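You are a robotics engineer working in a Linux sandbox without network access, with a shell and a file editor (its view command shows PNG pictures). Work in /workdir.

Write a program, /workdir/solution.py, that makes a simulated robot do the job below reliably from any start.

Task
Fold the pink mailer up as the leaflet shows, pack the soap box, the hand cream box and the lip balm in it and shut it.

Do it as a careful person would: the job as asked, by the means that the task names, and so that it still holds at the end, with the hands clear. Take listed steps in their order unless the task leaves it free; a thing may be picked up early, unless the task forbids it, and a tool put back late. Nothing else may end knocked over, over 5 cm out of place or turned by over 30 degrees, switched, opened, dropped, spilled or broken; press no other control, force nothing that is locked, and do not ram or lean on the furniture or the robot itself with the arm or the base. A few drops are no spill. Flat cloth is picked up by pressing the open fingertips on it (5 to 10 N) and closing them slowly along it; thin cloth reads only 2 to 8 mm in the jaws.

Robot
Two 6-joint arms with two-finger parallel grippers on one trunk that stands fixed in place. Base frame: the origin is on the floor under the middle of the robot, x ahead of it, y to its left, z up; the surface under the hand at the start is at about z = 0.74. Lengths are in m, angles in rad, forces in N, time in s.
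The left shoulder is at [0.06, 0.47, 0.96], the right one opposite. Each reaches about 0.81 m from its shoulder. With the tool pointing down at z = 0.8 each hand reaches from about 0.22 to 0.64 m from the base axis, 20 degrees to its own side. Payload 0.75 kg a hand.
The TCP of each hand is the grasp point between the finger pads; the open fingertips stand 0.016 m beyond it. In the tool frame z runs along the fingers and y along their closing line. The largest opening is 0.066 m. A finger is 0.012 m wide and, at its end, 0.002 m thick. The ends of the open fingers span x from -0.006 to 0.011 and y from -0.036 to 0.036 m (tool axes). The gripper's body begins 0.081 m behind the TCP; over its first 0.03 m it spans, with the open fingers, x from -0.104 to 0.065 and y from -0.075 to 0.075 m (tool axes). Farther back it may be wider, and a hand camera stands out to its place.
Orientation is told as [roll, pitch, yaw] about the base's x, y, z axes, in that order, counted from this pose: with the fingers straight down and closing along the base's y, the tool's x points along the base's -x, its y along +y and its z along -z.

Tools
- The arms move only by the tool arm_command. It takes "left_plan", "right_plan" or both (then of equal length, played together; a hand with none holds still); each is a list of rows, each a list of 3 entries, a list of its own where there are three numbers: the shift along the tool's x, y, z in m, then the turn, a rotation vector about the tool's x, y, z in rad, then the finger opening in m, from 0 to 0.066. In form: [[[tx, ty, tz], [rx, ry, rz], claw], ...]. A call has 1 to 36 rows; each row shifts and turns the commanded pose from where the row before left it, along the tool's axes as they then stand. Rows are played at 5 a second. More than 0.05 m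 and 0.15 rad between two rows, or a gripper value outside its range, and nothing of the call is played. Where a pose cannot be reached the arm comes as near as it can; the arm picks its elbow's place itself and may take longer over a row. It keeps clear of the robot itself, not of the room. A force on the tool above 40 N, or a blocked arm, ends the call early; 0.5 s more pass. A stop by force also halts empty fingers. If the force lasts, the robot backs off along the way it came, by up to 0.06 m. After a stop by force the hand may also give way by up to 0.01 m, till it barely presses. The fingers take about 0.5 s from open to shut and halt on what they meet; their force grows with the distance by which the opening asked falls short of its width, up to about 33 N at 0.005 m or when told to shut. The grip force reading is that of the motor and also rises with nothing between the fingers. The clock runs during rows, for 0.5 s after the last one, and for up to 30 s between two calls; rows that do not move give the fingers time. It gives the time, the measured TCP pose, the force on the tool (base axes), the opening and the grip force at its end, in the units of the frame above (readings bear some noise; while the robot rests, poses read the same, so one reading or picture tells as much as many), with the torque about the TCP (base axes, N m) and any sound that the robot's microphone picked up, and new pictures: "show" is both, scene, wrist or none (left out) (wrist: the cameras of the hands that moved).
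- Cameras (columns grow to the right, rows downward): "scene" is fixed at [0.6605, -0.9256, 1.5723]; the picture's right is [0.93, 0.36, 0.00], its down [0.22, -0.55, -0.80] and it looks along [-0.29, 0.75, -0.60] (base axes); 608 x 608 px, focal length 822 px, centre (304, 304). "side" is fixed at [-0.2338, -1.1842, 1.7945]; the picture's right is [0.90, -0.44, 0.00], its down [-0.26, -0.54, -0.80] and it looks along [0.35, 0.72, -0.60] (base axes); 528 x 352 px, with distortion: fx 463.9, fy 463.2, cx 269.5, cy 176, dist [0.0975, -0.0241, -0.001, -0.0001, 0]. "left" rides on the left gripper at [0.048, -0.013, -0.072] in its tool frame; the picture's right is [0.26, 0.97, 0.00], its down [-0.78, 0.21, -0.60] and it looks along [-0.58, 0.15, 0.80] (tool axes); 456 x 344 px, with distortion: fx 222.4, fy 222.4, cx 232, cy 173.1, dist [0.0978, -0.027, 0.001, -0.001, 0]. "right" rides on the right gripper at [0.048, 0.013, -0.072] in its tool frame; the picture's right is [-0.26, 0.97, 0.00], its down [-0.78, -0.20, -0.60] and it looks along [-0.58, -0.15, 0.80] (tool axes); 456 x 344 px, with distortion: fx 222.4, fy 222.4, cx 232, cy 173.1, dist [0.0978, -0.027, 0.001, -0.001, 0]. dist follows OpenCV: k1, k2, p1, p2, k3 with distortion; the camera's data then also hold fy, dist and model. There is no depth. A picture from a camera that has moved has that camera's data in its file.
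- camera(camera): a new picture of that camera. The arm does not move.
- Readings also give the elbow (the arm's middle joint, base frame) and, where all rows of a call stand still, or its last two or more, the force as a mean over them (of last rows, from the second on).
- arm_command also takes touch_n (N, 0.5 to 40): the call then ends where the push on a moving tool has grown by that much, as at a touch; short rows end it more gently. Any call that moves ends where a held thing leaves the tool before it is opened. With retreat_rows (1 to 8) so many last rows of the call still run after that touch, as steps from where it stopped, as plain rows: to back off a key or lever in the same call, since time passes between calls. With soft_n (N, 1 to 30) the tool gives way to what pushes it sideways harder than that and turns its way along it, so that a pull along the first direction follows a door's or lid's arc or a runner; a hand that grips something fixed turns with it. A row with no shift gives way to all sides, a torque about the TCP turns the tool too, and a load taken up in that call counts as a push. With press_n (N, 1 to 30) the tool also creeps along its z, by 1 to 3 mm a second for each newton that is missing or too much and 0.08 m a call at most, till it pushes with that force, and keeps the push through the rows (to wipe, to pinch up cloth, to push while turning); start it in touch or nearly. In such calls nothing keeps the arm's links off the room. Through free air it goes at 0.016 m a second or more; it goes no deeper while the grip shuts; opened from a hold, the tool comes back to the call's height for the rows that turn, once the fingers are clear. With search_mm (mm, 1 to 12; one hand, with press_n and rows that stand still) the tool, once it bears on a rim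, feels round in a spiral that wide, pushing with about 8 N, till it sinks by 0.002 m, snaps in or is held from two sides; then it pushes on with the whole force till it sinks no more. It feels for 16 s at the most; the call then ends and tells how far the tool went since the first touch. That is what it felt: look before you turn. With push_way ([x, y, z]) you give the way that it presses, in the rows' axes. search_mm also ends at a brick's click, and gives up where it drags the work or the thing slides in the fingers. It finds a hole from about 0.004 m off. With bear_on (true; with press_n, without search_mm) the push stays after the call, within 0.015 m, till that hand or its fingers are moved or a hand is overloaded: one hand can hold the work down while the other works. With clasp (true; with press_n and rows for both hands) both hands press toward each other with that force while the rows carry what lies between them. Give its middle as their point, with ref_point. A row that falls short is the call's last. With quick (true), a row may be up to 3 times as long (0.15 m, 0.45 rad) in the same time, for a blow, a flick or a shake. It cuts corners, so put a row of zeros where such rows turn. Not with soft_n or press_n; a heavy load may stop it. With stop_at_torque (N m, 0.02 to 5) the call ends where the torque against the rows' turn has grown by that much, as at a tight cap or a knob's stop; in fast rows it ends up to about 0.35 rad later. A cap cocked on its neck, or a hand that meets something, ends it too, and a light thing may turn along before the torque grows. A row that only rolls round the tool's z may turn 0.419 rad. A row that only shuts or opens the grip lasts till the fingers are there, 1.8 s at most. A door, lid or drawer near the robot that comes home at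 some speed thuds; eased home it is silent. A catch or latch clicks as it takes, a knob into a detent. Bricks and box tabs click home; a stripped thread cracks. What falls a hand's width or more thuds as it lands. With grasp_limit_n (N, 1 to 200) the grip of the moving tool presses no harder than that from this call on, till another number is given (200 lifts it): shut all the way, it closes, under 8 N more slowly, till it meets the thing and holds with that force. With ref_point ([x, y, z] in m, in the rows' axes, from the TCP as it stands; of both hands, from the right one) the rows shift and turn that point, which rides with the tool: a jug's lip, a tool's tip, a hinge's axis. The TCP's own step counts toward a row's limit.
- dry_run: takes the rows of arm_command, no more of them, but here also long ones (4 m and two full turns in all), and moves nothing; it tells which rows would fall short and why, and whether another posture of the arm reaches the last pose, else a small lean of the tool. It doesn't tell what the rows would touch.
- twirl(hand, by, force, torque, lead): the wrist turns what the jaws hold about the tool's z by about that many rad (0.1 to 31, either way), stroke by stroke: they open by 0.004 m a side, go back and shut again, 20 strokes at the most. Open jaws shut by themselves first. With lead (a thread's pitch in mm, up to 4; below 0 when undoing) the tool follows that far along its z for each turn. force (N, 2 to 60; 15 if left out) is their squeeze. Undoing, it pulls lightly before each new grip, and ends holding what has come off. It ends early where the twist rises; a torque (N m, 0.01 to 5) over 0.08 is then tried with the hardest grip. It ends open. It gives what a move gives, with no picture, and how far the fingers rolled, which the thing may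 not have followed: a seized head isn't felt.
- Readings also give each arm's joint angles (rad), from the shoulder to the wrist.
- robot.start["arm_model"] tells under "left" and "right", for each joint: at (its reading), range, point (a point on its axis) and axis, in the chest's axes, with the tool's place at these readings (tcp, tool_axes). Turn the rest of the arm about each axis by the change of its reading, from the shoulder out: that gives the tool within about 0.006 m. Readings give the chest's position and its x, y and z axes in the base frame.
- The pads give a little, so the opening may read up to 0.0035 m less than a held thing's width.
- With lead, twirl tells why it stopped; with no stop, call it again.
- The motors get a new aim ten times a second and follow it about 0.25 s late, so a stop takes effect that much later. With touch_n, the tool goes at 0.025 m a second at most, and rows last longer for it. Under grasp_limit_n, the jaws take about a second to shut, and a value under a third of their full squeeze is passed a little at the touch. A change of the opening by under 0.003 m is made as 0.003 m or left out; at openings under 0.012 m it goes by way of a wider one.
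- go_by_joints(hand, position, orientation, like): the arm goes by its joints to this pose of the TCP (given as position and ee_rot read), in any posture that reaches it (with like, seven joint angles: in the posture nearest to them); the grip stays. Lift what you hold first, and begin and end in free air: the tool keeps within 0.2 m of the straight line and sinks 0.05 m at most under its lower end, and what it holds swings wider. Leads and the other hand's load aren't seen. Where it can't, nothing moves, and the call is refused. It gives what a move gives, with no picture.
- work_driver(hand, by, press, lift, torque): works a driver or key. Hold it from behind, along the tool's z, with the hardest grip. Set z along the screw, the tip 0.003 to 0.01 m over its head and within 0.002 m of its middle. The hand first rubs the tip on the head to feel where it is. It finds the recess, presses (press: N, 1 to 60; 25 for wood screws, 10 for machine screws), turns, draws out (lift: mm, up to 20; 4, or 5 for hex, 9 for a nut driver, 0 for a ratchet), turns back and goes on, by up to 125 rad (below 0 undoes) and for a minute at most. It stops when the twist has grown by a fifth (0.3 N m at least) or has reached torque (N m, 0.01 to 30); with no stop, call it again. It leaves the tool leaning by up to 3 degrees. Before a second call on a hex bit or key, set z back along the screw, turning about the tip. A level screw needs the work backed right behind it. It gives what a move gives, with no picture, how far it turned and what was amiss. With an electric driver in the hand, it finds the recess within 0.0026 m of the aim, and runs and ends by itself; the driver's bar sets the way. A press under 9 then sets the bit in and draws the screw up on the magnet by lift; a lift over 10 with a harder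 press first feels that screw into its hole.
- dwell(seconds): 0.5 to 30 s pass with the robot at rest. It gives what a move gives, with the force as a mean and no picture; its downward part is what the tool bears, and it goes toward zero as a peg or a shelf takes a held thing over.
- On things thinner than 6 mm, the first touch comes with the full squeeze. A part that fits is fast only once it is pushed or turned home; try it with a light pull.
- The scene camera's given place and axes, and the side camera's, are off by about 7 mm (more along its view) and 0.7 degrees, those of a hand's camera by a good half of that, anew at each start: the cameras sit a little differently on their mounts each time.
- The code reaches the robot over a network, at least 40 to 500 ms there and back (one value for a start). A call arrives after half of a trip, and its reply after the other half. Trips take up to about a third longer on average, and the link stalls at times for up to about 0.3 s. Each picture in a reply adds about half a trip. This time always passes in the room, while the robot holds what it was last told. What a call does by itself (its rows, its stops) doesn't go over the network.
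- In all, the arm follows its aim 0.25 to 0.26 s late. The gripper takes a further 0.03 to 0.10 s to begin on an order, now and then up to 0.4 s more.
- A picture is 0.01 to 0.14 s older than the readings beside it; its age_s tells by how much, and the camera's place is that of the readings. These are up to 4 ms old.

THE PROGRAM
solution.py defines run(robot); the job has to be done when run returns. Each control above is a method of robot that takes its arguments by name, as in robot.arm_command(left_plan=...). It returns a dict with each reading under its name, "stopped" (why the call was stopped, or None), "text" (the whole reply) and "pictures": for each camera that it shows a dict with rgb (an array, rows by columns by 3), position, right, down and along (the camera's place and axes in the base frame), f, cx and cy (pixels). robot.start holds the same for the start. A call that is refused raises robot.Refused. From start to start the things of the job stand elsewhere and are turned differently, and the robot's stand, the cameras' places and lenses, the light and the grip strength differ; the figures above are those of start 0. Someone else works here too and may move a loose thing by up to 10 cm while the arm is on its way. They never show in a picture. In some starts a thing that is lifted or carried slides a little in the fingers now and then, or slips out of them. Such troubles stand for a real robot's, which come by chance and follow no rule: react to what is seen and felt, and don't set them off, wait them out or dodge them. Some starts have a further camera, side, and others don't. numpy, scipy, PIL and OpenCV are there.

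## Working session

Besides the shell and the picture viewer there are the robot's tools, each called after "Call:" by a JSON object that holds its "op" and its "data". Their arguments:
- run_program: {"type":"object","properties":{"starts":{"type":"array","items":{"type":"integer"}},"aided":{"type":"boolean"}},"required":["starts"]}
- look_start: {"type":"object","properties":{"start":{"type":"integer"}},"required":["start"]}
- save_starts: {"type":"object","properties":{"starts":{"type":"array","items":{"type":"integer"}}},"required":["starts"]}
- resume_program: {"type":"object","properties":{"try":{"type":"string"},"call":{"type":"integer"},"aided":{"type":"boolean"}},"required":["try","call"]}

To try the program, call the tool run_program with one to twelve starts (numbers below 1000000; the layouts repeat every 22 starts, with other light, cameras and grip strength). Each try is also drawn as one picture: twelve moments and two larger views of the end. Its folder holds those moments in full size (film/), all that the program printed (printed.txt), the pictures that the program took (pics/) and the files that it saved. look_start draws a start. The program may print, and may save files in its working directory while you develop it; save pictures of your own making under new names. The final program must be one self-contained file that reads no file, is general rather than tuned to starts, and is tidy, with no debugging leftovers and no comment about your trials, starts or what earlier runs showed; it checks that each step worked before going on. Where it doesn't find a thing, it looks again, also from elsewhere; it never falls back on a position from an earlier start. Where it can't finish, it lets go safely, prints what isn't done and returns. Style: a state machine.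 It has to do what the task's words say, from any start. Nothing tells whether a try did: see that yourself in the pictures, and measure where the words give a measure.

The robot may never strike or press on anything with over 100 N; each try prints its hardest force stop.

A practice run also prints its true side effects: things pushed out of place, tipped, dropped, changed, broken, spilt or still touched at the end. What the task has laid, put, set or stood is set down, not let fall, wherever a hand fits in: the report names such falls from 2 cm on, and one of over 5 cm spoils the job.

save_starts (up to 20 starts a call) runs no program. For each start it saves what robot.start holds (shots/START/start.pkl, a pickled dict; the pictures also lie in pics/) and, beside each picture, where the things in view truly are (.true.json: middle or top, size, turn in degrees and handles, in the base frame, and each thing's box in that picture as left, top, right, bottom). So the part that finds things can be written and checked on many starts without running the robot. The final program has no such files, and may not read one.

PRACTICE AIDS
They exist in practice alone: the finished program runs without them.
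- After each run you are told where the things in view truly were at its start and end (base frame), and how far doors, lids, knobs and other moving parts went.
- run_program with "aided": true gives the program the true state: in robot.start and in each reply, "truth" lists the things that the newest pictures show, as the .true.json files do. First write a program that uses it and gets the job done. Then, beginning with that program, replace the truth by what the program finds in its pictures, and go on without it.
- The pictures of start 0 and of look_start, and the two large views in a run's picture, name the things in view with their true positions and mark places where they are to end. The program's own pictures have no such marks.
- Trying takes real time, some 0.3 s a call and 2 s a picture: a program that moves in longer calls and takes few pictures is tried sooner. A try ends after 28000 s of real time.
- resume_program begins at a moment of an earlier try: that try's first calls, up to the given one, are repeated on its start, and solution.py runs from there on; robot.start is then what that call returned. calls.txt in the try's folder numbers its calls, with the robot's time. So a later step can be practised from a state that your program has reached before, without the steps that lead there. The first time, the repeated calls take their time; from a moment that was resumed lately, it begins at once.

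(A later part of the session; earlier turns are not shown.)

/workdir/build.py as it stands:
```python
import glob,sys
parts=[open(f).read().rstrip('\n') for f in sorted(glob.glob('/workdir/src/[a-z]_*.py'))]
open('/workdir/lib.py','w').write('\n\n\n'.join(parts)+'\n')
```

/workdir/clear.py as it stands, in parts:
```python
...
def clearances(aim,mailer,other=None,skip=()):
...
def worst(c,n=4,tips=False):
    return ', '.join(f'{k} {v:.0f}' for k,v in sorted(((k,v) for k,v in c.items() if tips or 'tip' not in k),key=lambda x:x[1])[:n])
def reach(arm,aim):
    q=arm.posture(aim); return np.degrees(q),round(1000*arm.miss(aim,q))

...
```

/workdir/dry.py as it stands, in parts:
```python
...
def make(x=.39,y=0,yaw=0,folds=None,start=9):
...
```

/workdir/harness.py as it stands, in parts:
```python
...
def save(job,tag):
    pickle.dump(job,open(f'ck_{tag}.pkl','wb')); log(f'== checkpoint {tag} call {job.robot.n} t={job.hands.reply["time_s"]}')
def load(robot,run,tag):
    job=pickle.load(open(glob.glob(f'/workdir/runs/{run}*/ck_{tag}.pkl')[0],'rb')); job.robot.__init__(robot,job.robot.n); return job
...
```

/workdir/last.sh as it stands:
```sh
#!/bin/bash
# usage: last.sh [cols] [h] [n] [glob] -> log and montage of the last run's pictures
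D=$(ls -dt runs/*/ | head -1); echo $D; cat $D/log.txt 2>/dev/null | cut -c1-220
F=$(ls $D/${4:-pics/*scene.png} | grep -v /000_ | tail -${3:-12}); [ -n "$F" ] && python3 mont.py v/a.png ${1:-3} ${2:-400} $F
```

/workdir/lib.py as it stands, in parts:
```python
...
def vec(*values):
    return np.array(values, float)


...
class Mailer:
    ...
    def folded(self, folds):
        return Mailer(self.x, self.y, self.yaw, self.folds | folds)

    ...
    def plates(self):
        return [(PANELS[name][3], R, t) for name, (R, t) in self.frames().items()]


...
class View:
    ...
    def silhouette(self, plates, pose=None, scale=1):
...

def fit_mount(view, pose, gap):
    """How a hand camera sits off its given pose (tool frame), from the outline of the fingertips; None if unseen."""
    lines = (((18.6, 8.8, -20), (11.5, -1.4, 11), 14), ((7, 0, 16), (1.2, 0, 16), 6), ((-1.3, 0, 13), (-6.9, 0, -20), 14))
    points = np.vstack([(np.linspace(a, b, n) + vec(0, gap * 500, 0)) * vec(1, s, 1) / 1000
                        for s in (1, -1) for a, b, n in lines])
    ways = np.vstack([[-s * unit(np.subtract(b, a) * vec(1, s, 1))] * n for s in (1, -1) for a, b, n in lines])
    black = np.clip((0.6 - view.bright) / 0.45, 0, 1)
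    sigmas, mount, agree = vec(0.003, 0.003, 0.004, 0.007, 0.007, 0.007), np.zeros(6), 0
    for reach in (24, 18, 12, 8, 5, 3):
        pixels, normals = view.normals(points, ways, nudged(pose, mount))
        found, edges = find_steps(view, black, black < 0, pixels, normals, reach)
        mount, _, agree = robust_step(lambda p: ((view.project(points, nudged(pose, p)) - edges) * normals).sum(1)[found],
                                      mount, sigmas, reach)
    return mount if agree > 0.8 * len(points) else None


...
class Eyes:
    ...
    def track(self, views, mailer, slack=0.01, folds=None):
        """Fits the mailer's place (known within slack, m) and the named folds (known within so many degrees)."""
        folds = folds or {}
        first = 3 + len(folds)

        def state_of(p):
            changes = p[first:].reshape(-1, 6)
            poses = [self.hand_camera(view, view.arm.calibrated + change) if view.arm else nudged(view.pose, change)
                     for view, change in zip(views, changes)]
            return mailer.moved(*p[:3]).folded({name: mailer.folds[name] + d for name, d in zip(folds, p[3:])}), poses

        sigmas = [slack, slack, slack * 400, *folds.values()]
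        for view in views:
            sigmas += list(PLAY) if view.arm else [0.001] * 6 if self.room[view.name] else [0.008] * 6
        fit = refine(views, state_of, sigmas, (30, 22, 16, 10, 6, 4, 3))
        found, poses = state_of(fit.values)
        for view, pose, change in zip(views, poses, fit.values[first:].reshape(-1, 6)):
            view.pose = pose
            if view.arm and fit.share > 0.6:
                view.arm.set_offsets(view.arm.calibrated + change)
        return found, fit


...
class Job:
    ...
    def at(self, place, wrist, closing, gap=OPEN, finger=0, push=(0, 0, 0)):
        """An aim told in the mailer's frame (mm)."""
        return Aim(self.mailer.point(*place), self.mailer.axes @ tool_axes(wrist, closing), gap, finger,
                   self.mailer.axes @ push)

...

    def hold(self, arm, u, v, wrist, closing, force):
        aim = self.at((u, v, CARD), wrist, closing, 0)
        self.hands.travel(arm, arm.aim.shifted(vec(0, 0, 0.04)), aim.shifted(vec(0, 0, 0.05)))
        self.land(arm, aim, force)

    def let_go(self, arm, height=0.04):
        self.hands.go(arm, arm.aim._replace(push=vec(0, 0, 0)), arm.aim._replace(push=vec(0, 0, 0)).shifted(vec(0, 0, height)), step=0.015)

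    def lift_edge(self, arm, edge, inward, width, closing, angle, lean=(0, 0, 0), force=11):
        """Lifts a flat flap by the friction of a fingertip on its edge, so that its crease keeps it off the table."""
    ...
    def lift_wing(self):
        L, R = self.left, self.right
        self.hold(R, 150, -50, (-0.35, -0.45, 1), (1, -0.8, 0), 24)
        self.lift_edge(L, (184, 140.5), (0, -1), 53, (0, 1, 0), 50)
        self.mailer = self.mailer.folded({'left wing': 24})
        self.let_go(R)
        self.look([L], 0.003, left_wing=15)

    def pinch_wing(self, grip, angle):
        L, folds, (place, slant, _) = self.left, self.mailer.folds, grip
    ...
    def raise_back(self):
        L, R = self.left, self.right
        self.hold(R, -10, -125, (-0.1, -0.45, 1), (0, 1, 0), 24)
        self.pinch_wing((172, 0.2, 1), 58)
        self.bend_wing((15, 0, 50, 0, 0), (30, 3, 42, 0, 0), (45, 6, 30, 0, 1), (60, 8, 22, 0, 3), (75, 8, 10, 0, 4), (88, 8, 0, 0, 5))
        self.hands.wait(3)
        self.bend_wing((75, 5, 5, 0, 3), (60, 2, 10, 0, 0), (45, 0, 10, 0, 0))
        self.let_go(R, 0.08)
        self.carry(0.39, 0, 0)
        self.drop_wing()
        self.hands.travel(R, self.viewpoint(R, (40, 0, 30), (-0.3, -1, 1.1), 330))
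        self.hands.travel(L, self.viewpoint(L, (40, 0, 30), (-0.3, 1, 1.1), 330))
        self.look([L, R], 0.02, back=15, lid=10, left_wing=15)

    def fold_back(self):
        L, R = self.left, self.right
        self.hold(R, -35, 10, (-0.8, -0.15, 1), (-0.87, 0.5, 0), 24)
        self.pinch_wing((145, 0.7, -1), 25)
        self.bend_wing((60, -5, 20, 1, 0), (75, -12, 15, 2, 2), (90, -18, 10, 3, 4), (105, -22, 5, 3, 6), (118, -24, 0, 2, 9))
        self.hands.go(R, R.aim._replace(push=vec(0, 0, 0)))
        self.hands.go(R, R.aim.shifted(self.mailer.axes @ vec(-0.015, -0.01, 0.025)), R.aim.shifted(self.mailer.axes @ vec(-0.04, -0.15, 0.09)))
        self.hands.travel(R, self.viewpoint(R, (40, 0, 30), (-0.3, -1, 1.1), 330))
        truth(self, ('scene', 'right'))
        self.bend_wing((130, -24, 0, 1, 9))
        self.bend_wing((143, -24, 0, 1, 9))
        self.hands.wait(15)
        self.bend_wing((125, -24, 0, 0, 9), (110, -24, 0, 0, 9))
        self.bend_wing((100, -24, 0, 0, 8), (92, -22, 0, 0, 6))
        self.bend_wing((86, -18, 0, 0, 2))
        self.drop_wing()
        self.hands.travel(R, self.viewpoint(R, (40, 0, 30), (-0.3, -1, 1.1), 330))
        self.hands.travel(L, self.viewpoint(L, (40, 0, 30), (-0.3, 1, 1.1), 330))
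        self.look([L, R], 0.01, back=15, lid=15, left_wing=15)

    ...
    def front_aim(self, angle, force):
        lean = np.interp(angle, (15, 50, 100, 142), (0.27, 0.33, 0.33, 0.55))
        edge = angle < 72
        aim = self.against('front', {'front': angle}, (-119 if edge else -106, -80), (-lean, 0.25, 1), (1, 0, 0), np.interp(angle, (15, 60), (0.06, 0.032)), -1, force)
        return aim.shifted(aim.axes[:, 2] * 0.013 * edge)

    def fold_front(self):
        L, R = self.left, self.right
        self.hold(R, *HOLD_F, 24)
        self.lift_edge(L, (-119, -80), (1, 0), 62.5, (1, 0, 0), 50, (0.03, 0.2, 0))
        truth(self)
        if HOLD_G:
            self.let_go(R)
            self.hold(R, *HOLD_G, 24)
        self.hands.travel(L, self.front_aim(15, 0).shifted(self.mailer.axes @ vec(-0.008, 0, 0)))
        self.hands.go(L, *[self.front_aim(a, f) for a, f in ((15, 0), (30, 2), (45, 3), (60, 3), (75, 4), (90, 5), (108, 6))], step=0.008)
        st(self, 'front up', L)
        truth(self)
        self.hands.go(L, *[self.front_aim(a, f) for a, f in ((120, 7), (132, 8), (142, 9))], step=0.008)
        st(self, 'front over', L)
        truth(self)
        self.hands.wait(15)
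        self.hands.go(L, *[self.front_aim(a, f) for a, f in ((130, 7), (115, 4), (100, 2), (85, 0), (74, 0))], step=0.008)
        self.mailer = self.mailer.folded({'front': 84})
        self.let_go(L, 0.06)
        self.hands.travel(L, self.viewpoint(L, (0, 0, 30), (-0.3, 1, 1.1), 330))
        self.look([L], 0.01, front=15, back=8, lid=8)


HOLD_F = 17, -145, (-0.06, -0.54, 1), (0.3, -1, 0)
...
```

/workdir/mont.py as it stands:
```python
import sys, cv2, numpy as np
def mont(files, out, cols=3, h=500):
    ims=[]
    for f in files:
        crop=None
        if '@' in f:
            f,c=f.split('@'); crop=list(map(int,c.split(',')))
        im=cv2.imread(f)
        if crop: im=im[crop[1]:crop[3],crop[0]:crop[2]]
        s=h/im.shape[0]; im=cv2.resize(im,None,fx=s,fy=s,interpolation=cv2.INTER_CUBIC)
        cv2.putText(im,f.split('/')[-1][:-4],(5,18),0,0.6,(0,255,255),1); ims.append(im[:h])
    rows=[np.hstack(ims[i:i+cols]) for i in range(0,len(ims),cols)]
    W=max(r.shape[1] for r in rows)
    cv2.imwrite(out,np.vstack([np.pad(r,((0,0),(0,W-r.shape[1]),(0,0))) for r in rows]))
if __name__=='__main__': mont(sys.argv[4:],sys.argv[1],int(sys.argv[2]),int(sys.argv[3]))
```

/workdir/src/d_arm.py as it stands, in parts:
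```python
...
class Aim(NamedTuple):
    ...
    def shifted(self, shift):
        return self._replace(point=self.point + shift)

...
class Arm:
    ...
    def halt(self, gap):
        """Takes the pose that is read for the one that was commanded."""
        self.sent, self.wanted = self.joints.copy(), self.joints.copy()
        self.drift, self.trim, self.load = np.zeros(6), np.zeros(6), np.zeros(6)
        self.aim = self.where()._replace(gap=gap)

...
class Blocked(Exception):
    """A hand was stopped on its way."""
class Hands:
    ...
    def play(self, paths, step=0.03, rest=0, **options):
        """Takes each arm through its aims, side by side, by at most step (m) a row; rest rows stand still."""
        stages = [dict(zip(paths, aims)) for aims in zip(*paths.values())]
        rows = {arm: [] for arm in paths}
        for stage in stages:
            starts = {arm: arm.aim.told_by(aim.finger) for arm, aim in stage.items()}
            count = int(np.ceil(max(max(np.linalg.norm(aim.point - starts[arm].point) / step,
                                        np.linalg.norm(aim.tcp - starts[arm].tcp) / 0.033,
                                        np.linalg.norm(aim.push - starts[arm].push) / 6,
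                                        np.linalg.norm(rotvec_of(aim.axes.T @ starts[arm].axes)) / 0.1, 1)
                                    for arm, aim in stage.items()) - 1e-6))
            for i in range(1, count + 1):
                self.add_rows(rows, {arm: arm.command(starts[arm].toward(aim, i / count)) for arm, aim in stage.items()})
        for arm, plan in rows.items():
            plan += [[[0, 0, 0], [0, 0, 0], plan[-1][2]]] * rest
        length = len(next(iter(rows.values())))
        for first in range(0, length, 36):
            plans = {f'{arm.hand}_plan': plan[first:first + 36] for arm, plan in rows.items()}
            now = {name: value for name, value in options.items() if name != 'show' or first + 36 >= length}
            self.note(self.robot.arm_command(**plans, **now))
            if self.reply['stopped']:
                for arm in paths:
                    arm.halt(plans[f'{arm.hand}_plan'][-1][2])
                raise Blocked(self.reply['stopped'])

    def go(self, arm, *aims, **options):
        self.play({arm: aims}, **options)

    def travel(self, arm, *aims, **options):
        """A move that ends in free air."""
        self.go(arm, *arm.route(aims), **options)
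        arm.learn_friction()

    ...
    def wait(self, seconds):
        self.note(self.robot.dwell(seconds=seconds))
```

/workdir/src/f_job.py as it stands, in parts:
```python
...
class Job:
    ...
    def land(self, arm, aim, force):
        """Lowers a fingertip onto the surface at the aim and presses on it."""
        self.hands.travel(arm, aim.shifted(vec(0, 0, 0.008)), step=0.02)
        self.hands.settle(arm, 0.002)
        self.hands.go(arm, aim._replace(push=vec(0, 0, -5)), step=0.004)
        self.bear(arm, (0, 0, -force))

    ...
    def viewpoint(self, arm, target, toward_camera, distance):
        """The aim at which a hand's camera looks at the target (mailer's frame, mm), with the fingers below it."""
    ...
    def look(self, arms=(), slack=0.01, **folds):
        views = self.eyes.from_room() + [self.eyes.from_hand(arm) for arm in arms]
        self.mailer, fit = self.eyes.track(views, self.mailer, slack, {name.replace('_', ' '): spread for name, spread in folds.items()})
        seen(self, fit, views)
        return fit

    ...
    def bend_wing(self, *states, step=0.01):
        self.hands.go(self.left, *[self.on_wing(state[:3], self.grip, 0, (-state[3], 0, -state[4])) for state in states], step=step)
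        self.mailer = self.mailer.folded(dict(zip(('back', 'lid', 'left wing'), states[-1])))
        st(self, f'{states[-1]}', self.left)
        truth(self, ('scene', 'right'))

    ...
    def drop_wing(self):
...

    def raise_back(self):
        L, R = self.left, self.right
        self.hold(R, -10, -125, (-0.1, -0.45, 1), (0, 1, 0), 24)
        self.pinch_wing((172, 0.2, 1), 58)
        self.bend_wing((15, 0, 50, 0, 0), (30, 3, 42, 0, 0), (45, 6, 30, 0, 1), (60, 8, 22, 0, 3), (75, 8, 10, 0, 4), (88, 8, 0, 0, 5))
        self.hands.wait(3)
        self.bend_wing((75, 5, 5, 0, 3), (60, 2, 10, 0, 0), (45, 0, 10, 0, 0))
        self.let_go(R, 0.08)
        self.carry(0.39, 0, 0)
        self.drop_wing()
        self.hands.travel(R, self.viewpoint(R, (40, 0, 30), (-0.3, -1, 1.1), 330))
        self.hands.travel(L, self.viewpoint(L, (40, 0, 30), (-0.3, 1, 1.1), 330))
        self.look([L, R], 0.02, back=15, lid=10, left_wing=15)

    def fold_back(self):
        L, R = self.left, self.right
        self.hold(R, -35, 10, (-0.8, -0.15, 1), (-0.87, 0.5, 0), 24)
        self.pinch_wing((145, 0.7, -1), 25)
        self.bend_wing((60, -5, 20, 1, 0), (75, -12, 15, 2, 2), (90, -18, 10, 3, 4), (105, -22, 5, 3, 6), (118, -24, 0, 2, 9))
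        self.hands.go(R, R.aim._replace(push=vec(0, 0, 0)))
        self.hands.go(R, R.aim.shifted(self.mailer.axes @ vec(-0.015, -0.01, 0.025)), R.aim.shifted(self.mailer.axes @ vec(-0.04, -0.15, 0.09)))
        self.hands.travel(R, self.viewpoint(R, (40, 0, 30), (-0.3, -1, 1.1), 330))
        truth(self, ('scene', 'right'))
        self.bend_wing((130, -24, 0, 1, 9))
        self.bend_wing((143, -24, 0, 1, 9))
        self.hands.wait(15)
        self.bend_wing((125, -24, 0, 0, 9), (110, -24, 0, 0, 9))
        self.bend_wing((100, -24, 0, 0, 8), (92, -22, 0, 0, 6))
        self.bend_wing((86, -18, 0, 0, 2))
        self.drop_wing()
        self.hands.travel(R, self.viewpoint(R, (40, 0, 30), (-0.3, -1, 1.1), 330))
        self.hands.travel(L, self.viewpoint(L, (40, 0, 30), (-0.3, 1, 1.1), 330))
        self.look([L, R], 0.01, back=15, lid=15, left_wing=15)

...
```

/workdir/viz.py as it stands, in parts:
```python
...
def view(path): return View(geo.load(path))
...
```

Call:
{"op": "resume_program", "data": {"try": "023_start9", "call": 71, "aided": true}}

```text
start 9: the program ran to its end; ended at 255 s after 80 calls; force stops 0; side effects: giveaway right side is still touched; picture: runs/026_start9/film.png
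truly, at the start (base frame, m): pink mailer middle [0.342, 0.004, 0.741], turned -90.0 degrees; soap box middle [0.456, -0.199, 0.748], turned -177.0 degrees; pink mailer inside top [0.346, 0.005, 0.743], turned -90.0 degrees; hand cream box middle [0.344, -0.295, 0.748], turned 63.0 degrees; lip balm middle [0.6, 0.242, 0.748], turned 17.0 degrees; caddy handle middle [0.375, -0.405, 0.812], turned -180.0 degrees; pink mailer left outer wall middle [0.342, 0.134, 0.741], turned to -0.0 degrees (shut 90.0, open 0.0); pink mailer left wall top middle [0.341, 0.169, 0.741], turned to 0.0 degrees (shut 90.0, open 0.0); pink mailer left front ear middle [0.255, 0.124, 0.741], turned to -0.0 degrees (shut 90.0, open 0.0); pink mailer left inner wall middle [0.341, 0.204, 0.741], turned to 0.0 degrees (shut 90.0, open 0.0); pink mailer left back ear middle [0.428, 0.125, 0.741], turned to 0.0 degrees (shut 90.0, open 0.0); pink mailer right inner wall middle [0.344, -0.195, 0.741], turned to 0.0 degrees (shut 90.0, open 0.0); pink mailer right wall top middle [0.343, -0.16, 0.741], turned to 0.0 degrees (shut 90.0, open 0.0); pink mailer front wall middle [0.255, 0.004, 0.741], turned to 0.0 degrees (shut 90.0, open 0.0); pink mailer right back ear middle [0.43, -0.115, 0.741], turned to 0.0 degrees (shut 90.0, open 0.0); pink mailer back wall middle [0.431, 0.005, 0.741], turned to -0.0 degrees (shut 90.0, open 0.0)
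truly, at the end (base frame, m): pink mailer middle [0.366, 0.013, 0.742], turned -97.0 degrees; soap box middle [0.47, -0.202, 0.748], turned 177.0 degrees; pink mailer inside top [0.37, 0.013, 0.743], turned -97.0 degrees; hand cream box middle [0.344, -0.295, 0.748], turned 63.0 degrees; lip balm middle [0.6, 0.242, 0.748], turned 17.0 degrees; pink mailer right wall top middle [0.346, -0.15, 0.741], turned to 0.6 degrees (shut 90.0, open 0.0); pink mailer right outer wall middle [0.35, -0.116, 0.741], turned to -0.1 degrees (shut 90.0, open 0.0); pink mailer right inner wall middle [0.342, -0.184, 0.742], turned to -0.1 degrees (shut 90.0, open 0.0); pink mailer right back ear middle [0.419, -0.114, 0.769], turned to -1.0 degrees (shut 90.0, open 0.0); pink mailer right front ear middle [0.266, -0.095, 0.742], turned to 1.1 degrees (shut 90.0, open 0.0); pink mailer right lid wing middle [0.455, -0.108, 0.85], turned to 1.0 degrees (shut 90.0, open 0.0); pink mailer back wall middle [0.433, 0.005, 0.771], turned to 68.9 degrees (shut 90.0, open 0.0); pink mailer left lid wing middle [0.477, 0.111, 0.852], turned to 12.7 degrees (shut 90.0, open 0.0); pink mailer front wall middle [0.279, 0.024, 0.742], turned to 0.0 degrees (shut 90.0, open 0.0); pink mailer lid middle [0.468, 0.001, 0.85], turned to -4.4 degrees (shut 90.0, open 0.0); pink mailer tuck flap middle [0.504, -0.003, 0.925], turned to 0.0 degrees (shut 90.0, open 0.0)
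truly, parts that move: pink mailer left outer wall turns from 90 (shut) to 0 (open) degrees: -0 at the start, -0 to 0.9 on the way, 0.2 at the end; pink mailer left wall top turns from 90 (shut) to 0 (open) degrees: 0 at the start, 0 to 0.1 on the way, 0.1 at the end; pink mailer left front ear turns from 90 (shut) to 0 (open) degrees: -0 at the start, -0 to 1 on the way, 1 at the end; pink mailer left inner wall turns from 90 (shut) to 0 (open) degrees: 0 at the start, 0 to 0.1 on the way, 0 at the end; pink mailer left back ear turns from 90 (shut) to 0 (open) degrees: 0 at the start, -5.2 to 0 on the way, -1.1 at the end; pink mailer right inner wall turns from 90 (shut) to 0 (open) degrees: 0 at the start, -0.2 to 0 on the way, -0.1 at the end; pink mailer right wall top turns from 90 (shut) to 0 (open) degrees: 0 at the start, 0 to 0.6 on the way, 0.6 at the end; pink mailer front wall turns from 90 (shut) to 0 (open) degrees: 0 at the start, 0 to 0 on the way, 0 at the end
```

```bash
cd /workdir && ./last.sh 4 330 12
```

```text
runs/026_start9/
#86 ready l tip [123.9  98.8  60.7] lag [-0.9  0.5 -0.7] F [ 0.9 -0.6  0.8] gap 13.8
#87 pinched l tip [121.3  96.4  62.6] lag [-0.1  1.7 -0.7] F [-4.4  1.1  0.4] gap 2.2
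#88 (118, -24, 0, 2, 9) l tip [32.9 99.  85.4] lag [-4.8 -1.  -2.6] F [ 4.5 -0.3  9.3] gap 2.7
  #90 T: ([0.386, 0.008, 0.741], -1, 0) L.lid wing 4, back 109, lid -10, R.front ear 1
  #95 T: ([0.386, 0.008, 0.741], -1, 0) L.lid wing 4, R.lid wing 1, lid -10, back 110, R.back ear 1
#96 (130, -24, 0, 1, 9) l tip [ 15.9 100.2  77.6] lag [-4.1 -2.1 -2.6] F [1.3 0.8 6.9] gap 2.7
  #98 T: ([0.386, 0.008, 0.741], -1, 0) L.lid wing 4, R.lid wing 1, lid -11, back 122
#99 (143, -24, 0, 1, 9) l tip [ -0.9 100.3  63.7] lag [-2.6 -2.3 -0.6] F [-0.5  2.9 12.7] gap 3.0
  #101 T: ([0.386, 0.007, 0.742], -1, 0) L.lid wing 4, L.back ear -2, lid -13, R.lid wing 1, back 137
#103 (110, -24, 0, 0, 9) l tip [40.9 97.1 86.4] lag [-1.4  0.9 -0.5] F [-0.9 -0.4  9.4] gap 2.4
  #105 T: ([0.385, 0.007, 0.742], -1, 0) L.lid wing 3, L.back ear -1, R.lid wing 1, lid -16, back 106, R.back ear -1
#106 (92, -22, 0, 0, 6) l tip [ 63.8 100.   77.8] lag [ 3.7 -1.8  8.6] F [-0.8  0.9  1.6] gap 6.5
  #108 T: ([0.356, 0.015, 0.744], -7, 1) L.lid wing 6, L.back ear -1, R.lid wing 1, lid -4, back 73, R.back ear -1, L.front ear 1
#109 (86, -18, 0, 0, 2) l tip [70.3 98.  83.3] lag [2.3 0.  3.6] F [-2.4  1.  -0.3] gap 1.9
  #111 T: ([0.365, 0.012, 0.751], -7, 4) L.lid wing 6, L.back ear -1, R.lid wing 1, lid -4, back 69, R.back ear -1
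  #119 SEEN 0.362 0.010 -7 share 0.88 n 1289 err -4 -3 0| back 70/? lid -6/-4 L.wing 13/13
== checkpoint back call 119 t=184.3
  #128 ! left hand out of reach, approached as far as the arm can: row 3 (row 3: the arm would meet the robot's body; short by 0.014 m and 0.0 rad)
  #129 ! left hand out of reach, approached as far as the arm can: row 1 (row 1: the arm would meet the robot's body; short by 0.016 m and 0.0 rad)
  #130 ! left hand out of reach, approached as far as the arm can: row 1 (row 1: the arm would meet the robot's body; short by 0.015 m and 0.0 rad)
  #131 ! left hand out of reach, approached as far as the arm can: row 1 (row 1: the arm would meet the robot's body; short by 0.014 m and 0.0 rad)
  #132 ! left hand out of reach, approached as far as the arm can: row 1 (row 1: the arm would meet the robot's body; short by 0.015 m and 0.017 rad)
  #133 ! left hand out of reach, approached as far as the arm can: row 2 (row 2: the arm would meet the robot's body; short by 0.004 m and 0.017 rad)
#134 landed l tip [-120.2  -74.6   61.4] lag [ -3.2  -0.5 -40.6] F [ 0.  -1.8 -1.2] gap 63.7
#135 at edge l tip [-70.4 -76.8  84. ] lag [-43.8  -3.8 -64.5] F [-0.3  2.   0. ] gap 63.7
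#136 lifted l tip [-10.1 -72.3 215.7] lag [-35.2  -4.6 -80.2] F [-2.3  5.1 -1.2] gap 63.7
  #137 T: ([0.366, 0.014, 0.742], -7, 0) R.back ear -1, R.front ear 1, R.lid wing 1, back 69, lid -4, L.lid wing 13
  #138 ! left hand out of reach, approached as far as the arm can: row 4 (row 4: the arm is stretched; short by 0.008 m and 0.0 rad)
  #139 T: ([0.366, 0.014, 0.742], -7, 0) R.back ear -1, R.front ear 1, R.lid wing 1, back 69, lid -4
#141 front up l tip [ 20.5 -76.2  84.3] lag [-62.6  -3.9 -35.5] F [-1.5  3.6  1.1] gap 32.1
  #142 T: ([0.366, 0.014, 0.742], -7, 0) R.back ear -1, R.lid wing 1, lid -4, R.front ear 1, back 69, L.lid wing 13
#143 front over l tip [ 38.5 -68.9  56.5] lag [-56.8 -10.7 -23.5] F [ 0.4 -0.1  0.6] gap 32.1
  #144 T: ([0.366, 0.014, 0.742], -7, 0) R.back ear -1, R.lid wing 1, back 69, lid -4, R.front ear 1, L.lid wing 13
  #151 SEEN 0.362 0.012 -7 share 0.72 n 759 err -4 -1 0| front 73/0 back 69/69 lid -4/-4 L.wing 13/13
== checkpoint front call 151 t=254.0
```

```bash
cd /workdir && python3 - <<'EOF'
s=open('/workdir/src/f_job.py').read()
a=s.index("        self.hands.go(R, R.aim._replace(push=vec(0, 0, 0)))\n        self.hands.go(R, R.aim.shifted(self.mailer.axes @ vec(-0.015")
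b=s.index("        self.hands.travel(R, self.viewpoint(R, (40, 0, 30), (-0.3, -1, 1.1), 330))\n        self.hands.travel(L, self.viewpoint(L, (40, 0, 30), (-0.3, 1, 1.1), 330))\n        self.look([L, R], 0.01, back=15, lid=15")
s=s[:a]+'''        held = R.aim._replace(push=vec(0, 0, 0))
        way_out = [held.shifted(self.mailer.axes @ shift) for shift in (vec(-0.015, -0.01, 0.025), vec(-0.05, -0.03, 0.05))]
        self.hands.go(R, held, *way_out)
        self.bend_wing((130, -24, 0, 1, 9), (145, -24, 0, 1, 9))
        self.hands.wait(15)
        self.bend_wing((130, -24, 0, 1, 9), (116, -24, 0, 2, 9))
        self.hands.go(R, way_out[0])
        self.land(R, held, 24)
        self.bend_wing((105, -22, 0, 2, 5), (95, -18, 0, 1, 1), (86, -15, 0, 0, 0))
        self.drop_wing()
        self.hands.go(R, held, *way_out)
'''+s[b:]
open('/workdir/src/f_job.py','w').write(s)
s=open('/workdir/src/d_arm.py').read()
s=s.replace("""            if self.reply['stopped']:
                for arm in paths:
                    arm.halt(plans[f'{arm.hand}_plan'][-1][2])
                raise Blocked(self.reply['stopped'])""","""            trouble = self.reply['stopped'] or 'out of reach' in self.reply['text'] and 'a hand cannot get there'
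            if trouble:
                for arm in paths:
                    arm.halt(plans[f'{arm.hand}_plan'][-1][2])
                raise Blocked(trouble)""")
open('/workdir/src/d_arm.py','w').write(s)
EOF
python3 build.py; cat > t9.py <<'EOF'
import dry,clear,lib; from lib import *
j=dry.make(folds={'back':41,'lid':0,'left wing':15})
j.fold_back()
EOF
python3 t9.py | grep -v 'tip|'
```

```text
pinch_wing:825 l  [ 25.  49.  72.  58.  64. 133.]  f-|L.wing 2
pinch_wing:826 l  [ 23.  53.  67.  57.  66. 132.]  f-|L.wing 4
drop_wing:850 l  [24. 44. 86. 69. 62. 81.]  f+|L.wing 4
```

Call:
{"op": "resume_program", "data": {"try": "023_start9", "call": 71, "aided": true}}

```text
start 9: the program ran to its end; ended at 246 s after 69 calls; force stops 0; side effects: giveaway right side is still touched; picture: runs/027_start9/film.png
truly, at the start (base frame, m): pink mailer middle [0.342, 0.004, 0.741], turned -90.0 degrees; soap box middle [0.456, -0.199, 0.748], turned -177.0 degrees; pink mailer inside top [0.346, 0.005, 0.743], turned -90.0 degrees; hand cream box middle [0.344, -0.295, 0.748], turned 63.0 degrees; lip balm middle [0.6, 0.242, 0.748], turned 17.0 degrees; caddy handle middle [0.375, -0.405, 0.812], turned -180.0 degrees; pink mailer left outer wall middle [0.342, 0.134, 0.741], turned to -0.0 degrees (shut 90.0, open 0.0); pink mailer left wall top middle [0.341, 0.169, 0.741], turned to 0.0 degrees (shut 90.0, open 0.0); pink mailer left front ear middle [0.255, 0.124, 0.741], turned to -0.0 degrees (shut 90.0, open 0.0); pink mailer left inner wall middle [0.341, 0.204, 0.741], turned to 0.0 degrees (shut 90.0, open 0.0); pink mailer left back ear middle [0.428, 0.125, 0.741], turned to 0.0 degrees (shut 90.0, open 0.0); pink mailer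 right inner wall middle [0.344, -0.195, 0.741], turned to 0.0 degrees (shut 90.0, open 0.0); pink mailer right wall top middle [0.343, -0.16, 0.741], turned to 0.0 degrees (shut 90.0, open 0.0); pink mailer front wall middle [0.255, 0.004, 0.741], turned to 0.0 degrees (shut 90.0, open 0.0); pink mailer right back ear middle [0.43, -0.115, 0.741], turned to 0.0 degrees (shut 90.0, open 0.0); pink mailer back wall middle [0.431, 0.005, 0.741], turned to -0.0 degrees (shut 90.0, open 0.0)
truly, at the end (base frame, m): pink mailer middle [0.389, 0.007, 0.742], turned -95.0 degrees; soap box middle [0.47, -0.202, 0.748], turned 176.0 degrees; pink mailer inside top [0.393, 0.006, 0.743], turned -95.0 degrees; hand cream box middle [0.344, -0.295, 0.748], turned 63.0 degrees; lip balm middle [0.6, 0.242, 0.748], turned 17.0 degrees; pink mailer right wall top middle [0.374, -0.158, 0.741], turned to 0.6 degrees (shut 90.0, open 0.0); pink mailer right outer wall middle [0.377, -0.123, 0.741], turned to -0.1 degrees (shut 90.0, open 0.0); pink mailer right inner wall middle [0.371, -0.192, 0.742], turned to -0.0 degrees (shut 90.0, open 0.0); pink mailer right back ear middle [0.44, -0.118, 0.771], turned to -1.1 degrees (shut 90.0, open 0.0); pink mailer right front ear middle [0.292, -0.105, 0.744], turned to 1.2 degrees (shut 90.0, open 0.0); pink mailer right lid wing middle [0.46, -0.11, 0.857], turned to 1.0 degrees (shut 90.0, open 0.0); pink mailer back wall middle [0.451, 0.001, 0.773], turned to 79.3 degrees (shut 90.0, open 0.0); pink mailer left lid wing middle [0.474, 0.109, 0.858], turned to 13.7 degrees (shut 90.0, open 0.0); pink mailer front wall middle [0.301, 0.014, 0.743], turned to 3.0 degrees (shut 90.0, open 0.0); pink mailer lid middle [0.47, -0.001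, 0.857], turned to -3.2 degrees (shut 90.0, open 0.0); pink mailer left front ear middle [0.313, 0.134, 0.743], turned to 0.4 degrees (shut 90.0, open 0.0)
truly, parts that move: pink mailer left outer wall turns from 90 (shut) to 0 (open) degrees: -0 at the start, -0 to 0.4 on the way, 0.4 at the end; pink mailer left wall top turns from 90 (shut) to 0 (open) degrees: 0 at the start, 0 to 0 on the way, 0 at the end; pink mailer left front ear turns from 90 (shut) to 0 (open) degrees: -0 at the start, -0 to 0.4 on the way, 0.4 at the end; pink mailer left inner wall turns from 90 (shut) to 0 (open) degrees: 0 at the start, 0 to 0 on the way, -0 at the end; pink mailer left back ear turns from 90 (shut) to 0 (open) degrees: 0 at the start, -5 to 0 on the way, -1.1 at the end; pink mailer right inner wall turns from 90 (shut) to 0 (open) degrees: 0 at the start, 0 to 0 on the way, -0 at the end; pink mailer right wall top turns from 90 (shut) to 0 (open) degrees: 0 at the start, 0 to 0.6 on the way, 0.6 at the end; pink mailer front wall turns from 90 (shut) to 0 (open) degrees: 0 at the start, 0 to 3 on the way, 3 at the end
```

```bash
cd /workdir && ./last.sh 4 330 12 | tail -n +6
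```

```text
#90 (145, -24, 0, 1, 9) l tip [ -1.  102.   61.7] lag [-4.5 -3.9 -0.7] F [ 0.5  3.4 10.5] gap 3.0
  #92 T: ([0.385, 0.008, 0.741], -2, 0) L.lid wing 5, L.back ear -3, lid -11, R.lid wing 1, R.front ear 1
#94 (116, -24, 0, 2, 9) l tip [30.3 97.2 82.6] lag [0.5 0.8 1.1] F [-0.4  2.8 10.2] gap 2.7
  #96 T: ([0.382, 0.006, 0.742], -2, 0) L.lid wing 4, L.back ear -1, R.front ear 1, lid -15, back 112
#103 (86, -15, 0, 0, 0) l tip [70.2 94.4 85.8] lag [1.4 3.6 1.7] F [-1.8 -0.7 -0.2] gap 2.2
  #105 T: ([0.381, 0.007, 0.741], -3, 0) L.lid wing 3, L.back ear -1, back 83, lid -10, R.front ear 1
  #114 SEEN 0.378 0.004 -3 share 0.86 n 1281 err -3 -3 0| back 82/? lid -8/-3 L.wing 13/14
== checkpoint back call 114 t=186.0
#123 landed l tip [-126.7  -78.8   -0.8] lag [1.1 0.2 0.2] F [0.3 0.1 0.8] gap 64.0
#124 at edge l tip [-120.7  -80.     0.2] lag [ 3.9  1.1 -1.1] F [-13.    7.1   2.9] gap 65.9
#125 lifted l tip [-63.4 -65.   52.5] lag [-33.2 -15.4  -0.1] F [-0.2  0.3 -1.7] gap 64.3
  #126 T: ([0.389, 0.007, 0.742], -5, 0) R.back ear -1, R.front ear 1, front 3, R.lid wing 1, back 79, lid -3
  #128 T: ([0.389, 0.007, 0.742], -5, 0) R.back ear -1, R.front ear 1, front 3, R.lid wing 1, back 79, lid -3
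#130 front up l tip [-20.4 -70.6  51.1] lag [-22.   -9.6  -2.3] F [-0.9  1.9  0.5] gap 32.4
  #131 T: ([0.389, 0.007, 0.742], -5, 0) R.back ear -1, R.front ear 1, back 79, R.lid wing 1, front 3, lid -3, L.lid wing 14
#132 front over l tip [ -2.3 -62.9  19.7] lag [-16.4 -16.6  13.4] F [ 0.1 -0.2  1.6] gap 32.4
  #133 T: ([0.389, 0.007, 0.742], -5, 0) R.back ear -1, back 79, R.front ear 1, front 3, R.lid wing 1, lid -3, L.back ear -1
  #140 SEEN 0.385 0.004 -5 share 0.68 n 693 err -4 -3 0| front 67/3 back 80/79 lid -3/-3 L.wing 13/14
== checkpoint front call 140 t=245.6
```

```bash
cd /workdir && python3 - <<'EOF'
s=open('/workdir/src/c_vision.py').read()
s=s.replace('''def fit_mount(''','''def overlap(views, thing):
    """How well a thing's silhouette covers its colour in the views, and nothing else."""
    return sum(((2 * view.tints[thing.name] - 1) * ~view.dark)[view.silhouette(thing.plates()) > 0].sum() for view in views)


def fit_mount(''')
open('/workdir/src/c_vision.py','w').write(s)
s=open('/workdir/src/e_eyes.py').read()
s=s.replace('''        """Fits the mailer's place (known within slack, m) and the named folds (known within so many degrees)."""
        folds = folds or {}
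        first = 3 + len(folds)
''','''        """Fits the mailer's place (known within slack, m) and the named folds (each known within a range of degrees)."""
        folds = folds or {}
        first = 3 + len(folds)
        for name, (low, high) in folds.items():
            if high - low > 30:
                mailer = max((mailer.folded({name: angle}) for angle in np.arange(low, high + 1, 6.0)),
                             key=lambda guess: overlap(views, guess))
''')
s=s.replace("sigmas = [slack, slack, slack * 400, *folds.values()]","sigmas = [slack, slack, slack * 400] + [min(10, (high - low) / 2) for low, high in folds.values()]")
open('/workdir/src/e_eyes.py','w').write(s)
s=open('/workdir/src/f_job.py').read()
s=s.replace("left_wing=15)\n\n    def pinch","left_wing=(0, 50))\n\n    def pinch")
s=s.replace("back=15, lid=10, left_wing=15","back=(10, 70), lid=(-10, 10), left_wing=(0, 30)")
s=s.replace("back=15, lid=15, left_wing=15","back=(50, 95), lid=(-20, 10), left_wing=(0, 30)")
s=s.replace("front=15, back=8, lid=8","front=(0, 100), back=(70, 90), lid=(-20, 10)")
s=s.replace("""    def hold(self, arm, u, v, wrist, closing, force):""","""    def hold(self, arm, u, v, wrist, closing, force, brace=(0, 0)):""")
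s=s.replace("""        self.land(arm, aim, force)

    def let_go""","""        self.land(arm, aim, force)
        if any(brace):
            self.hands.go(arm, arm.aim._replace(push=self.mailer.axes @ vec(*brace, -force)))

    def let_go""")
a=s.index("        self.hold(R, *HOLD_F, 24)"); b=s.index("        self.hands.go(L, *[self.front_aim(a, f) for a, f in ((15, 0)")
s=s[:a]+'''        self.hold(R, 5, -25, (-0.05, -0.6, 1), (0.3, -1, 0), 24, (-6, 0))
        for _ in range(3):
            self.lift_edge(L, (-119, 25), (1, 0), 62.5, (1, 0, 0), 55, (0.03, 0.2, 0), 16)
            self.hands.travel(L, self.viewpoint(L, (-70, 60, 20), (-0.15, 1, 0.9), 230))
            self.look([L], 0.004, front=(0, 50))
            if self.mailer.folds['front'] > 16:
                break
        self.let_go(R)
        self.hold(R, 17, -145, (-0.06, -0.54, 1), (0.3, -1, 0), 24, (-2, 0))
        start = self.front_aim(15, 0).shifted(self.mailer.axes @ vec(-0.008, 0, 0))
        self.hands.travel(L, start.shifted(vec(0, 0, 0.07)), start)
'''+s[b:s.index("\n\nHOLD_F")]
open('/workdir/src/f_job.py','w').write(s)
EOF
python3 build.py; cat > t9.py <<'EOF'
import dry,clear,lib; from lib import *
j=dry.make(folds={'back':80,'lid':-3,'left wing':15})
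def look(*a,**k): j.mailer=j.mailer.folded({'front':25})
j.look=look
j.fold_front()
EOF
python3 t9.py | grep -v 'tip|'; cat > solution.py <<'EOF'
import sys; sys.path.insert(0,'/workdir')
from lib import *
from harness import *
def run(robot):
    j=load(robot,'027','back'); j.fold_front(); save(j,'front')
EOF
```

```text
hold:769 r MISS 9 [ 46.  37.  91.  38.  32. 172.]  
land:762 r MISS 6 [ 46.  42.  91.  43.  28. 170.]  cam|lid 2
land:762 l  [ 67.  36.  98. -21.  31.  -5.]  rail|platform 11
land:764 l  [ 67.  37.  97. -21.  30.  -4.]  rail|platform 11
bear:758 l  [ 67.  37.  97. -21.  30.  -4.]  rail|platform 11
hold:769 r MISS 11 [ 34.  28. 109.  44.  32. 159.]  brk|R.wing -1, brk|tuck -1, brk|lid -1, rail|lid -1, rail|R.wing -1
fold_front:922 l  [ 66.  52.  59. -16.  50. -14.]  f-|front 1, f-|R.front ear 5
fold_front:929 l  [ 68.  50.  63. -15.  49. -12.]  f-|front 1
```

```bash
cd /workdir && sed -i 's/self.hold(R, 5, -25, (-0.05, -0.6, 1), (0.3, -1, 0), 24, (-6, 0))/self.hold(R, 0, -25, (-0.1, -0.55, 1), (0.5, -1, 0), 24, (-6, 0))/' src/f_job.py && python3 build.py && python3 t9.py | grep -v 'tip|'
```

```text
hold:769 r MISS 1 [ 48.  36.  93.  31.  30. 172.]  
land:762 l  [ 67.  36.  98. -21.  31.  -5.]  rail|platform 11
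land:764 l  [ 67.  37.  97. -21.  30.  -4.]  rail|platform 11
bear:758 l  [ 67.  37.  97. -21.  30.  -4.]  rail|platform 11
hold:769 r MISS 8 [ 34.  28. 109.  44.  32. 159.]  
fold_front:922 l  [ 66.  52.  59. -16.  50. -14.]  f-|front 1, f-|R.front ear 5
fold_front:929 l  [ 68.  50.  63. -15.  49. -12.]  f-|front 1
```

```bash
cd /workdir && cat > t10.py <<'EOF'
import dry,clear,lib; from lib import *
j=dry.make(folds={'back':80,'lid':-3,'left wing':15})
for (u,v,w) in ((0,-25,(-.1,-.55,1)),(17,-145,(-.06,-.54,1)),(0,-40,(-.1,-.15,1))):
  for c in (-120,-105,-90,-75,-60,-45):
    a=j.at((u,v,3),w,(np.cos(np.radians(c)),np.sin(np.radians(c)),0),0)
    print(u,v,c,*clear.reach(j.right,a),*clear.reach(j.right,a.shifted(vec(0,0,.05))),clear.worst(clear.clearances(a,j.mailer,skip=('base','right outer','right top','right inner')),2))
EOF
python3 t10.py
```

```text
0 -25 -120 [  48.   42.   92.   37.   25. -131.] 0 [  48.   36.   92.   31.   30. -123.] 0 cam|lid 10, cam|right wing 15
0 -25 -105 [  48.   42.   92.   38.   25. -148.] 0 [  48.   36.   92.   31.   30. -140.] 0 cam|lid 13, cam|right wing 18
0 -25 -90 [  48.   42.   92.   38.   25. -165.] 0 [  48.   36.   93.   31.   30. -158.] 0 cam|right wing 12, cam|back 13
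0 -25 -75 [ 48.  42.  93.  38.  24. 172.] 9 [  48.   36.   93.   31.   30. -172.] 4 cam|lid 10, cam|right wing 14
0 -25 -60 [ 48.  42.  93.  38.  24. 161.] 0 [ 48.  36.  93.  32.  30. 169.] 0 rail|right back ear 11, cam|lid 12
0 -25 -45 [ 48.  42.  93.  39.  24. 147.] 0 [ 48.  36.  93.  32.  30. 154.] 0 rail|back 3, rail|right back ear 3
17 -145 -120 [  34.   35.  108.   52.   27. -158.] 0 [  34.   28.  108.   43.   32. -148.] 0 rail|right wing 7, f-|right back ear 29
17 -145 -105 [  34.   35.  108.   52.   27. -172.] 5 [  34.   28.  108.   43.   32. -165.] 0 rail|right wing 23, f-|right back ear 30
17 -145 -90 [ 34.  35. 109.  53.  27. 167.] 0 [ 34.  28. 109.  43.  32. 172.] 10 cam|right wing 26, f-|right back ear 33
17 -145 -75 [ 34.  35. 109.  53.  27. 150.] 0 [ 34.  28. 109.  43.  32. 161.] 0 cam|right wing 18, f+|right back ear 32
17 -145 -60 [ 34.  35. 109.  53.  27. 134.] 0 [ 34.  28. 109.  44.  32. 145.] 0 cam|right wing 24, f+|right back ear 31
17 -145 -45 [ 33.  35. 109.  53.  27. 119.] 0 [ 33.  28. 109.  44.  32. 130.] 0 cam|right wing 24, f+|right back ear 30
0 -40 -120 [ 53.  46.  79.   1.  45. -98.] 0 [ 53.  41.  78.   1.  51. -98.] 0 cam|lid 13, cam|right wing 26
0 -40 -105 [  53.   46.   79.    1.   45. -113.] 0 [  53.   40.   79.    1.   51. -113.] 0 cam|lid 15, cam|right wing 25
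0 -40 -90 [  53.   46.   80.    1.   45. -128.] 0 [  53.   40.   79.    1.   51. -128.] 0 cam|lid 19, cam|right wing 19
0 -40 -75 [  52.   45.   80.    1.   45. -144.] 0 [  52.   40.   79.    1.   51. -143.] 0 cam|lid 14, cam|right wing 26
0 -40 -60 [  52.   45.   80.    1.   44. -159.] 0 [  52.   40.   79.    1.   50. -159.] 0 cam|lid 14, rail|right wing 21
0 -40 -45 [  52.   45.   80.    1.   44. -172.] 3 [  52.   40.   79.    1.   50. -172.] 2 rail|right wing 11, rail|lid 11
```

```bash
cd /workdir && sed -i 's/(-0.1, -0.55, 1), (0.5, -1, 0), 24/(-0.1, -0.55, 1), (-0.3, -1, 0), 24/; s/self.hold(R, 17, -145, (-0.06, -0.54, 1), (0.3, -1, 0)/self.hold(R, 17, -148, (-0.06, -0.6, 1), (-1, 0.2, 0)/' src/f_job.py && python3 build.py && python3 t9.py | grep -v 'tip|'
```

```text
land:762 l  [ 67.  36.  98. -21.  31.  -5.]  brk|hand 4, rail|platform 11
land:764 l  [ 67.  37.  97. -21.  30.  -4.]  brk|hand 2, rail|platform 11
bear:758 l  [ 67.  37.  97. -21.  30.  -4.]  brk|hand 3, rail|platform 11
lift_edge:796 l  [ 67.  29.  97. -17.  39.  -9.]  f+|hand 12
hold:769 r  [ 33.  28. 109.  49.  33. -86.]  rail|R.wing 3
fold_front:922 l  [ 66.  52.  59. -16.  50. -14.]  f-|front 1, f-|R.front ear 5
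fold_front:929 l  [ 68.  50.  63. -15.  49. -12.]  f-|front 1
```

```bash
cd /workdir && sed -i 's/self.hold(R, 0, -25, (-0.1, -0.55, 1), (-0.3, -1, 0), 24/self.hold(R, -3, -25, (-0.1, -0.55, 1), (0.72, -1, 0), 24/; s/self.hold(R, 17, -148, (-0.06, -0.6, 1), (-1, 0.2, 0)/self.hold(R, 17, -145, (-0.06, -0.54, 1), (0.5, -1, 0)/' src/f_job.py && python3 build.py && python3 t9.py | grep -v 'tip|'
```

```text
land:762 l  [ 67.  36.  98. -21.  31.  -5.]  rail|platform 11
land:764 l  [ 67.  37.  97. -21.  30.  -4.]  rail|platform 11
bear:758 l  [ 67.  37.  97. -21.  30.  -4.]  rail|platform 11
fold_front:922 l  [ 66.  52.  59. -16.  50. -14.]  f-|front 1, f-|R.front ear 5
fold_front:929 l  [ 68.  50.  63. -15.  49. -12.]  f-|front 1
```

Call:
{"op": "resume_program", "data": {"try": "027_start9", "call": 114, "aided": true}}

```text
start 9: the program crashed; ended at 213 s after 13 calls; force stops 1, the hardest at 40 N; side effects: giveaway front is still touched; picture: runs/028_start9/film.png
truly, at the start (base frame, m): pink mailer middle [0.342, 0.004, 0.741], turned -90.0 degrees; soap box middle [0.456, -0.199, 0.748], turned -177.0 degrees; pink mailer inside top [0.346, 0.005, 0.743], turned -90.0 degrees; hand cream box middle [0.344, -0.295, 0.748], turned 63.0 degrees; lip balm middle [0.6, 0.242, 0.748], turned 17.0 degrees; caddy handle middle [0.375, -0.405, 0.812], turned -180.0 degrees; pink mailer left outer wall middle [0.342, 0.134, 0.741], turned to -0.0 degrees (shut 90.0, open 0.0); pink mailer left wall top middle [0.341, 0.169, 0.741], turned to 0.0 degrees (shut 90.0, open 0.0); pink mailer left front ear middle [0.255, 0.124, 0.741], turned to -0.0 degrees (shut 90.0, open 0.0); pink mailer left inner wall middle [0.341, 0.204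, 0.741], turned to 0.0 degrees (shut 90.0, open 0.0); pink mailer left back ear middle [0.428, 0.125, 0.741], turned to 0.0 degrees (shut 90.0, open 0.0); pink mailer right inner wall middle [0.344, -0.195, 0.741], turned to 0.0 degrees (shut 90.0, open 0.0); pink mailer right wall top middle [0.343, -0.16, 0.741], turned to 0.0 degrees (shut 90.0, open 0.0); pink mailer front wall middle [0.255, 0.004, 0.741], turned to 0.0 degrees (shut 90.0, open 0.0); pink mailer right back ear middle [0.43, -0.115, 0.741], turned to 0.0 degrees (shut 90.0, open 0.0); pink mailer back wall middle [0.431, 0.005, 0.741], turned to -0.0 degrees (shut 90.0, open 0.0)
truly, at the end (base frame, m): pink mailer middle [0.392, 0.003, 0.741], turned -98.0 degrees; soap box middle [0.47, -0.202, 0.748], turned 176.0 degrees; pink mailer inside top [0.395, 0.002, 0.743], turned -98.0 degrees; hand cream box middle [0.344, -0.295, 0.748], turned 63.0 degrees; lip balm middle [0.6, 0.242, 0.748], turned 17.0 degrees; pink mailer front wall middle [0.305, 0.015, 0.742], turned to 0.3 degrees (shut 90.0, open 0.0); pink mailer back wall middle [0.454, -0.006, 0.772], turned to 77.2 degrees (shut 90.0, open 0.0); pink mailer right outer wall middle [0.374, -0.126, 0.742], turned to 0.1 degrees (shut 90.0, open 0.0); pink mailer left front ear middle [0.322, 0.133, 0.742], turned to 0.4 degrees (shut 90.0, open 0.0); pink mailer right front ear middle [0.289, -0.104, 0.742], turned to 1.1 degrees (shut 90.0, open 0.0); pink mailer right back ear middle [0.438, -0.125, 0.771], turned to -1.1 degrees (shut 90.0, open 0.0); pink mailer right wall top middle [0.369, -0.161, 0.742], turned to 0.3 degrees (shut 90.0, open 0.0); pink mailer lid middle [0.476, -0.009, 0.856], turned to -3.1 degrees (shut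 90.0, open 0.0); pink mailer left outer wall middle [0.409, 0.131, 0.742], turned to 0.1 degrees (shut 90.0, open 0.0); pink mailer right lid wing middle [0.461, -0.118, 0.856], turned to 1.1 degrees (shut 90.0, open 0.0); pink mailer right inner wall middle [0.364, -0.195, 0.742], turned to -0.0 degrees (shut 90.0, open 0.0)
truly, parts that move: pink mailer left outer wall turns from 90 (shut) to 0 (open) degrees: -0 at the start, -0 to 0.4 on the way, 0.1 at the end; pink mailer left wall top turns from 90 (shut) to 0 (open) degrees: 0 at the start, 0 to 0 on the way, 0 at the end; pink mailer left front ear turns from 90 (shut) to 0 (open) degrees: -0 at the start, -0 to 0.4 on the way, 0.4 at the end; pink mailer left inner wall turns from 90 (shut) to 0 (open) degrees: 0 at the start, 0 to 0 on the way, -0 at the end; pink mailer left back ear turns from 90 (shut) to 0 (open) degrees: 0 at the start, -5 to 0 on the way, -1.1 at the end; pink mailer right inner wall turns from 90 (shut) to 0 (open) degrees: 0 at the start, 0 to 0 on the way, -0 at the end; pink mailer right wall top turns from 90 (shut) to 0 (open) degrees: 0 at the start, 0 to 0.3 on the way, 0.3 at the end; pink mailer front wall turns from 90 (shut) to 0 (open) degrees: 0 at the start, 0 to 0.3 on the way, 0.3 at the end
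Traceback (most recent call last):
  File "solution.py", line 5, in run
    j=load(robot,'027','back'); j.fold_front(); save(j,'front')
                                ~~~~~~~~~~~~^^
  File "/workdir/lib.py", line 913, in fold_front
    self.lift_edge(L, (-119, 25), (1, 0), 62.5, (1, 0, 0), 55, (0.03, 0.2, 0), 16)
    ~~~~~~~~~~~~~~^^^^^^^^^^^^^^^^^^^^^^^^^^^^^^^^^^^^^^^^^^^^^^^^^^^^^^^^^^^^^^^^
  File "/workdir/lib.py", line 787, in lift_edge
    self.hands.go(arm, *[self.at(vec(*edge, height) + depth * inward, wrist, closing, OPEN, finger, push * inward - 3 * up)
    ~~~~~~~~~~~~~^^^^^^^^^^^^^^^^^^^^^^^^^^^^^^^^^^^^^^^^^^^^^^^^^^^^^^^^^^^^^^^^^^^^^^^^^^^^^^^^^^^^^^^^^^^^^^^^^^^^^^^^^^
  File "/workdir/lib.py", line 581, in go
    self.play({arm: aims}, **options)
    ~~~~~~~~~^^^^^^^^^^^^^^^^^^^^^^^^
  File "/workdir/lib.py", line 578, in play
    raise Blocked(trouble)
lib.Blocked: stopped in row 8 (right hand): the force on the tool passed its limit at 40 N (the readings are from after the stop); the commanded pose is now the measured one
```

```bash
cd /workdir && ./last.sh 4 330 8 'seen*.jpg'
```

```text
runs/028_start9/
#126 landed l tip [-126.4   26.3    0.5] lag [1.4 0.5 0.1] F [-0.7  0.3  3.9] gap 64.3
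  #127 STOP stopped in row 8 (right hand): the force on the tool passed its limit at 40 N (the readings are from after the stop); the commanded pose is now the measured onels: cannot access 'runs/028_start9//seen*.jpg': No such file or directory
```

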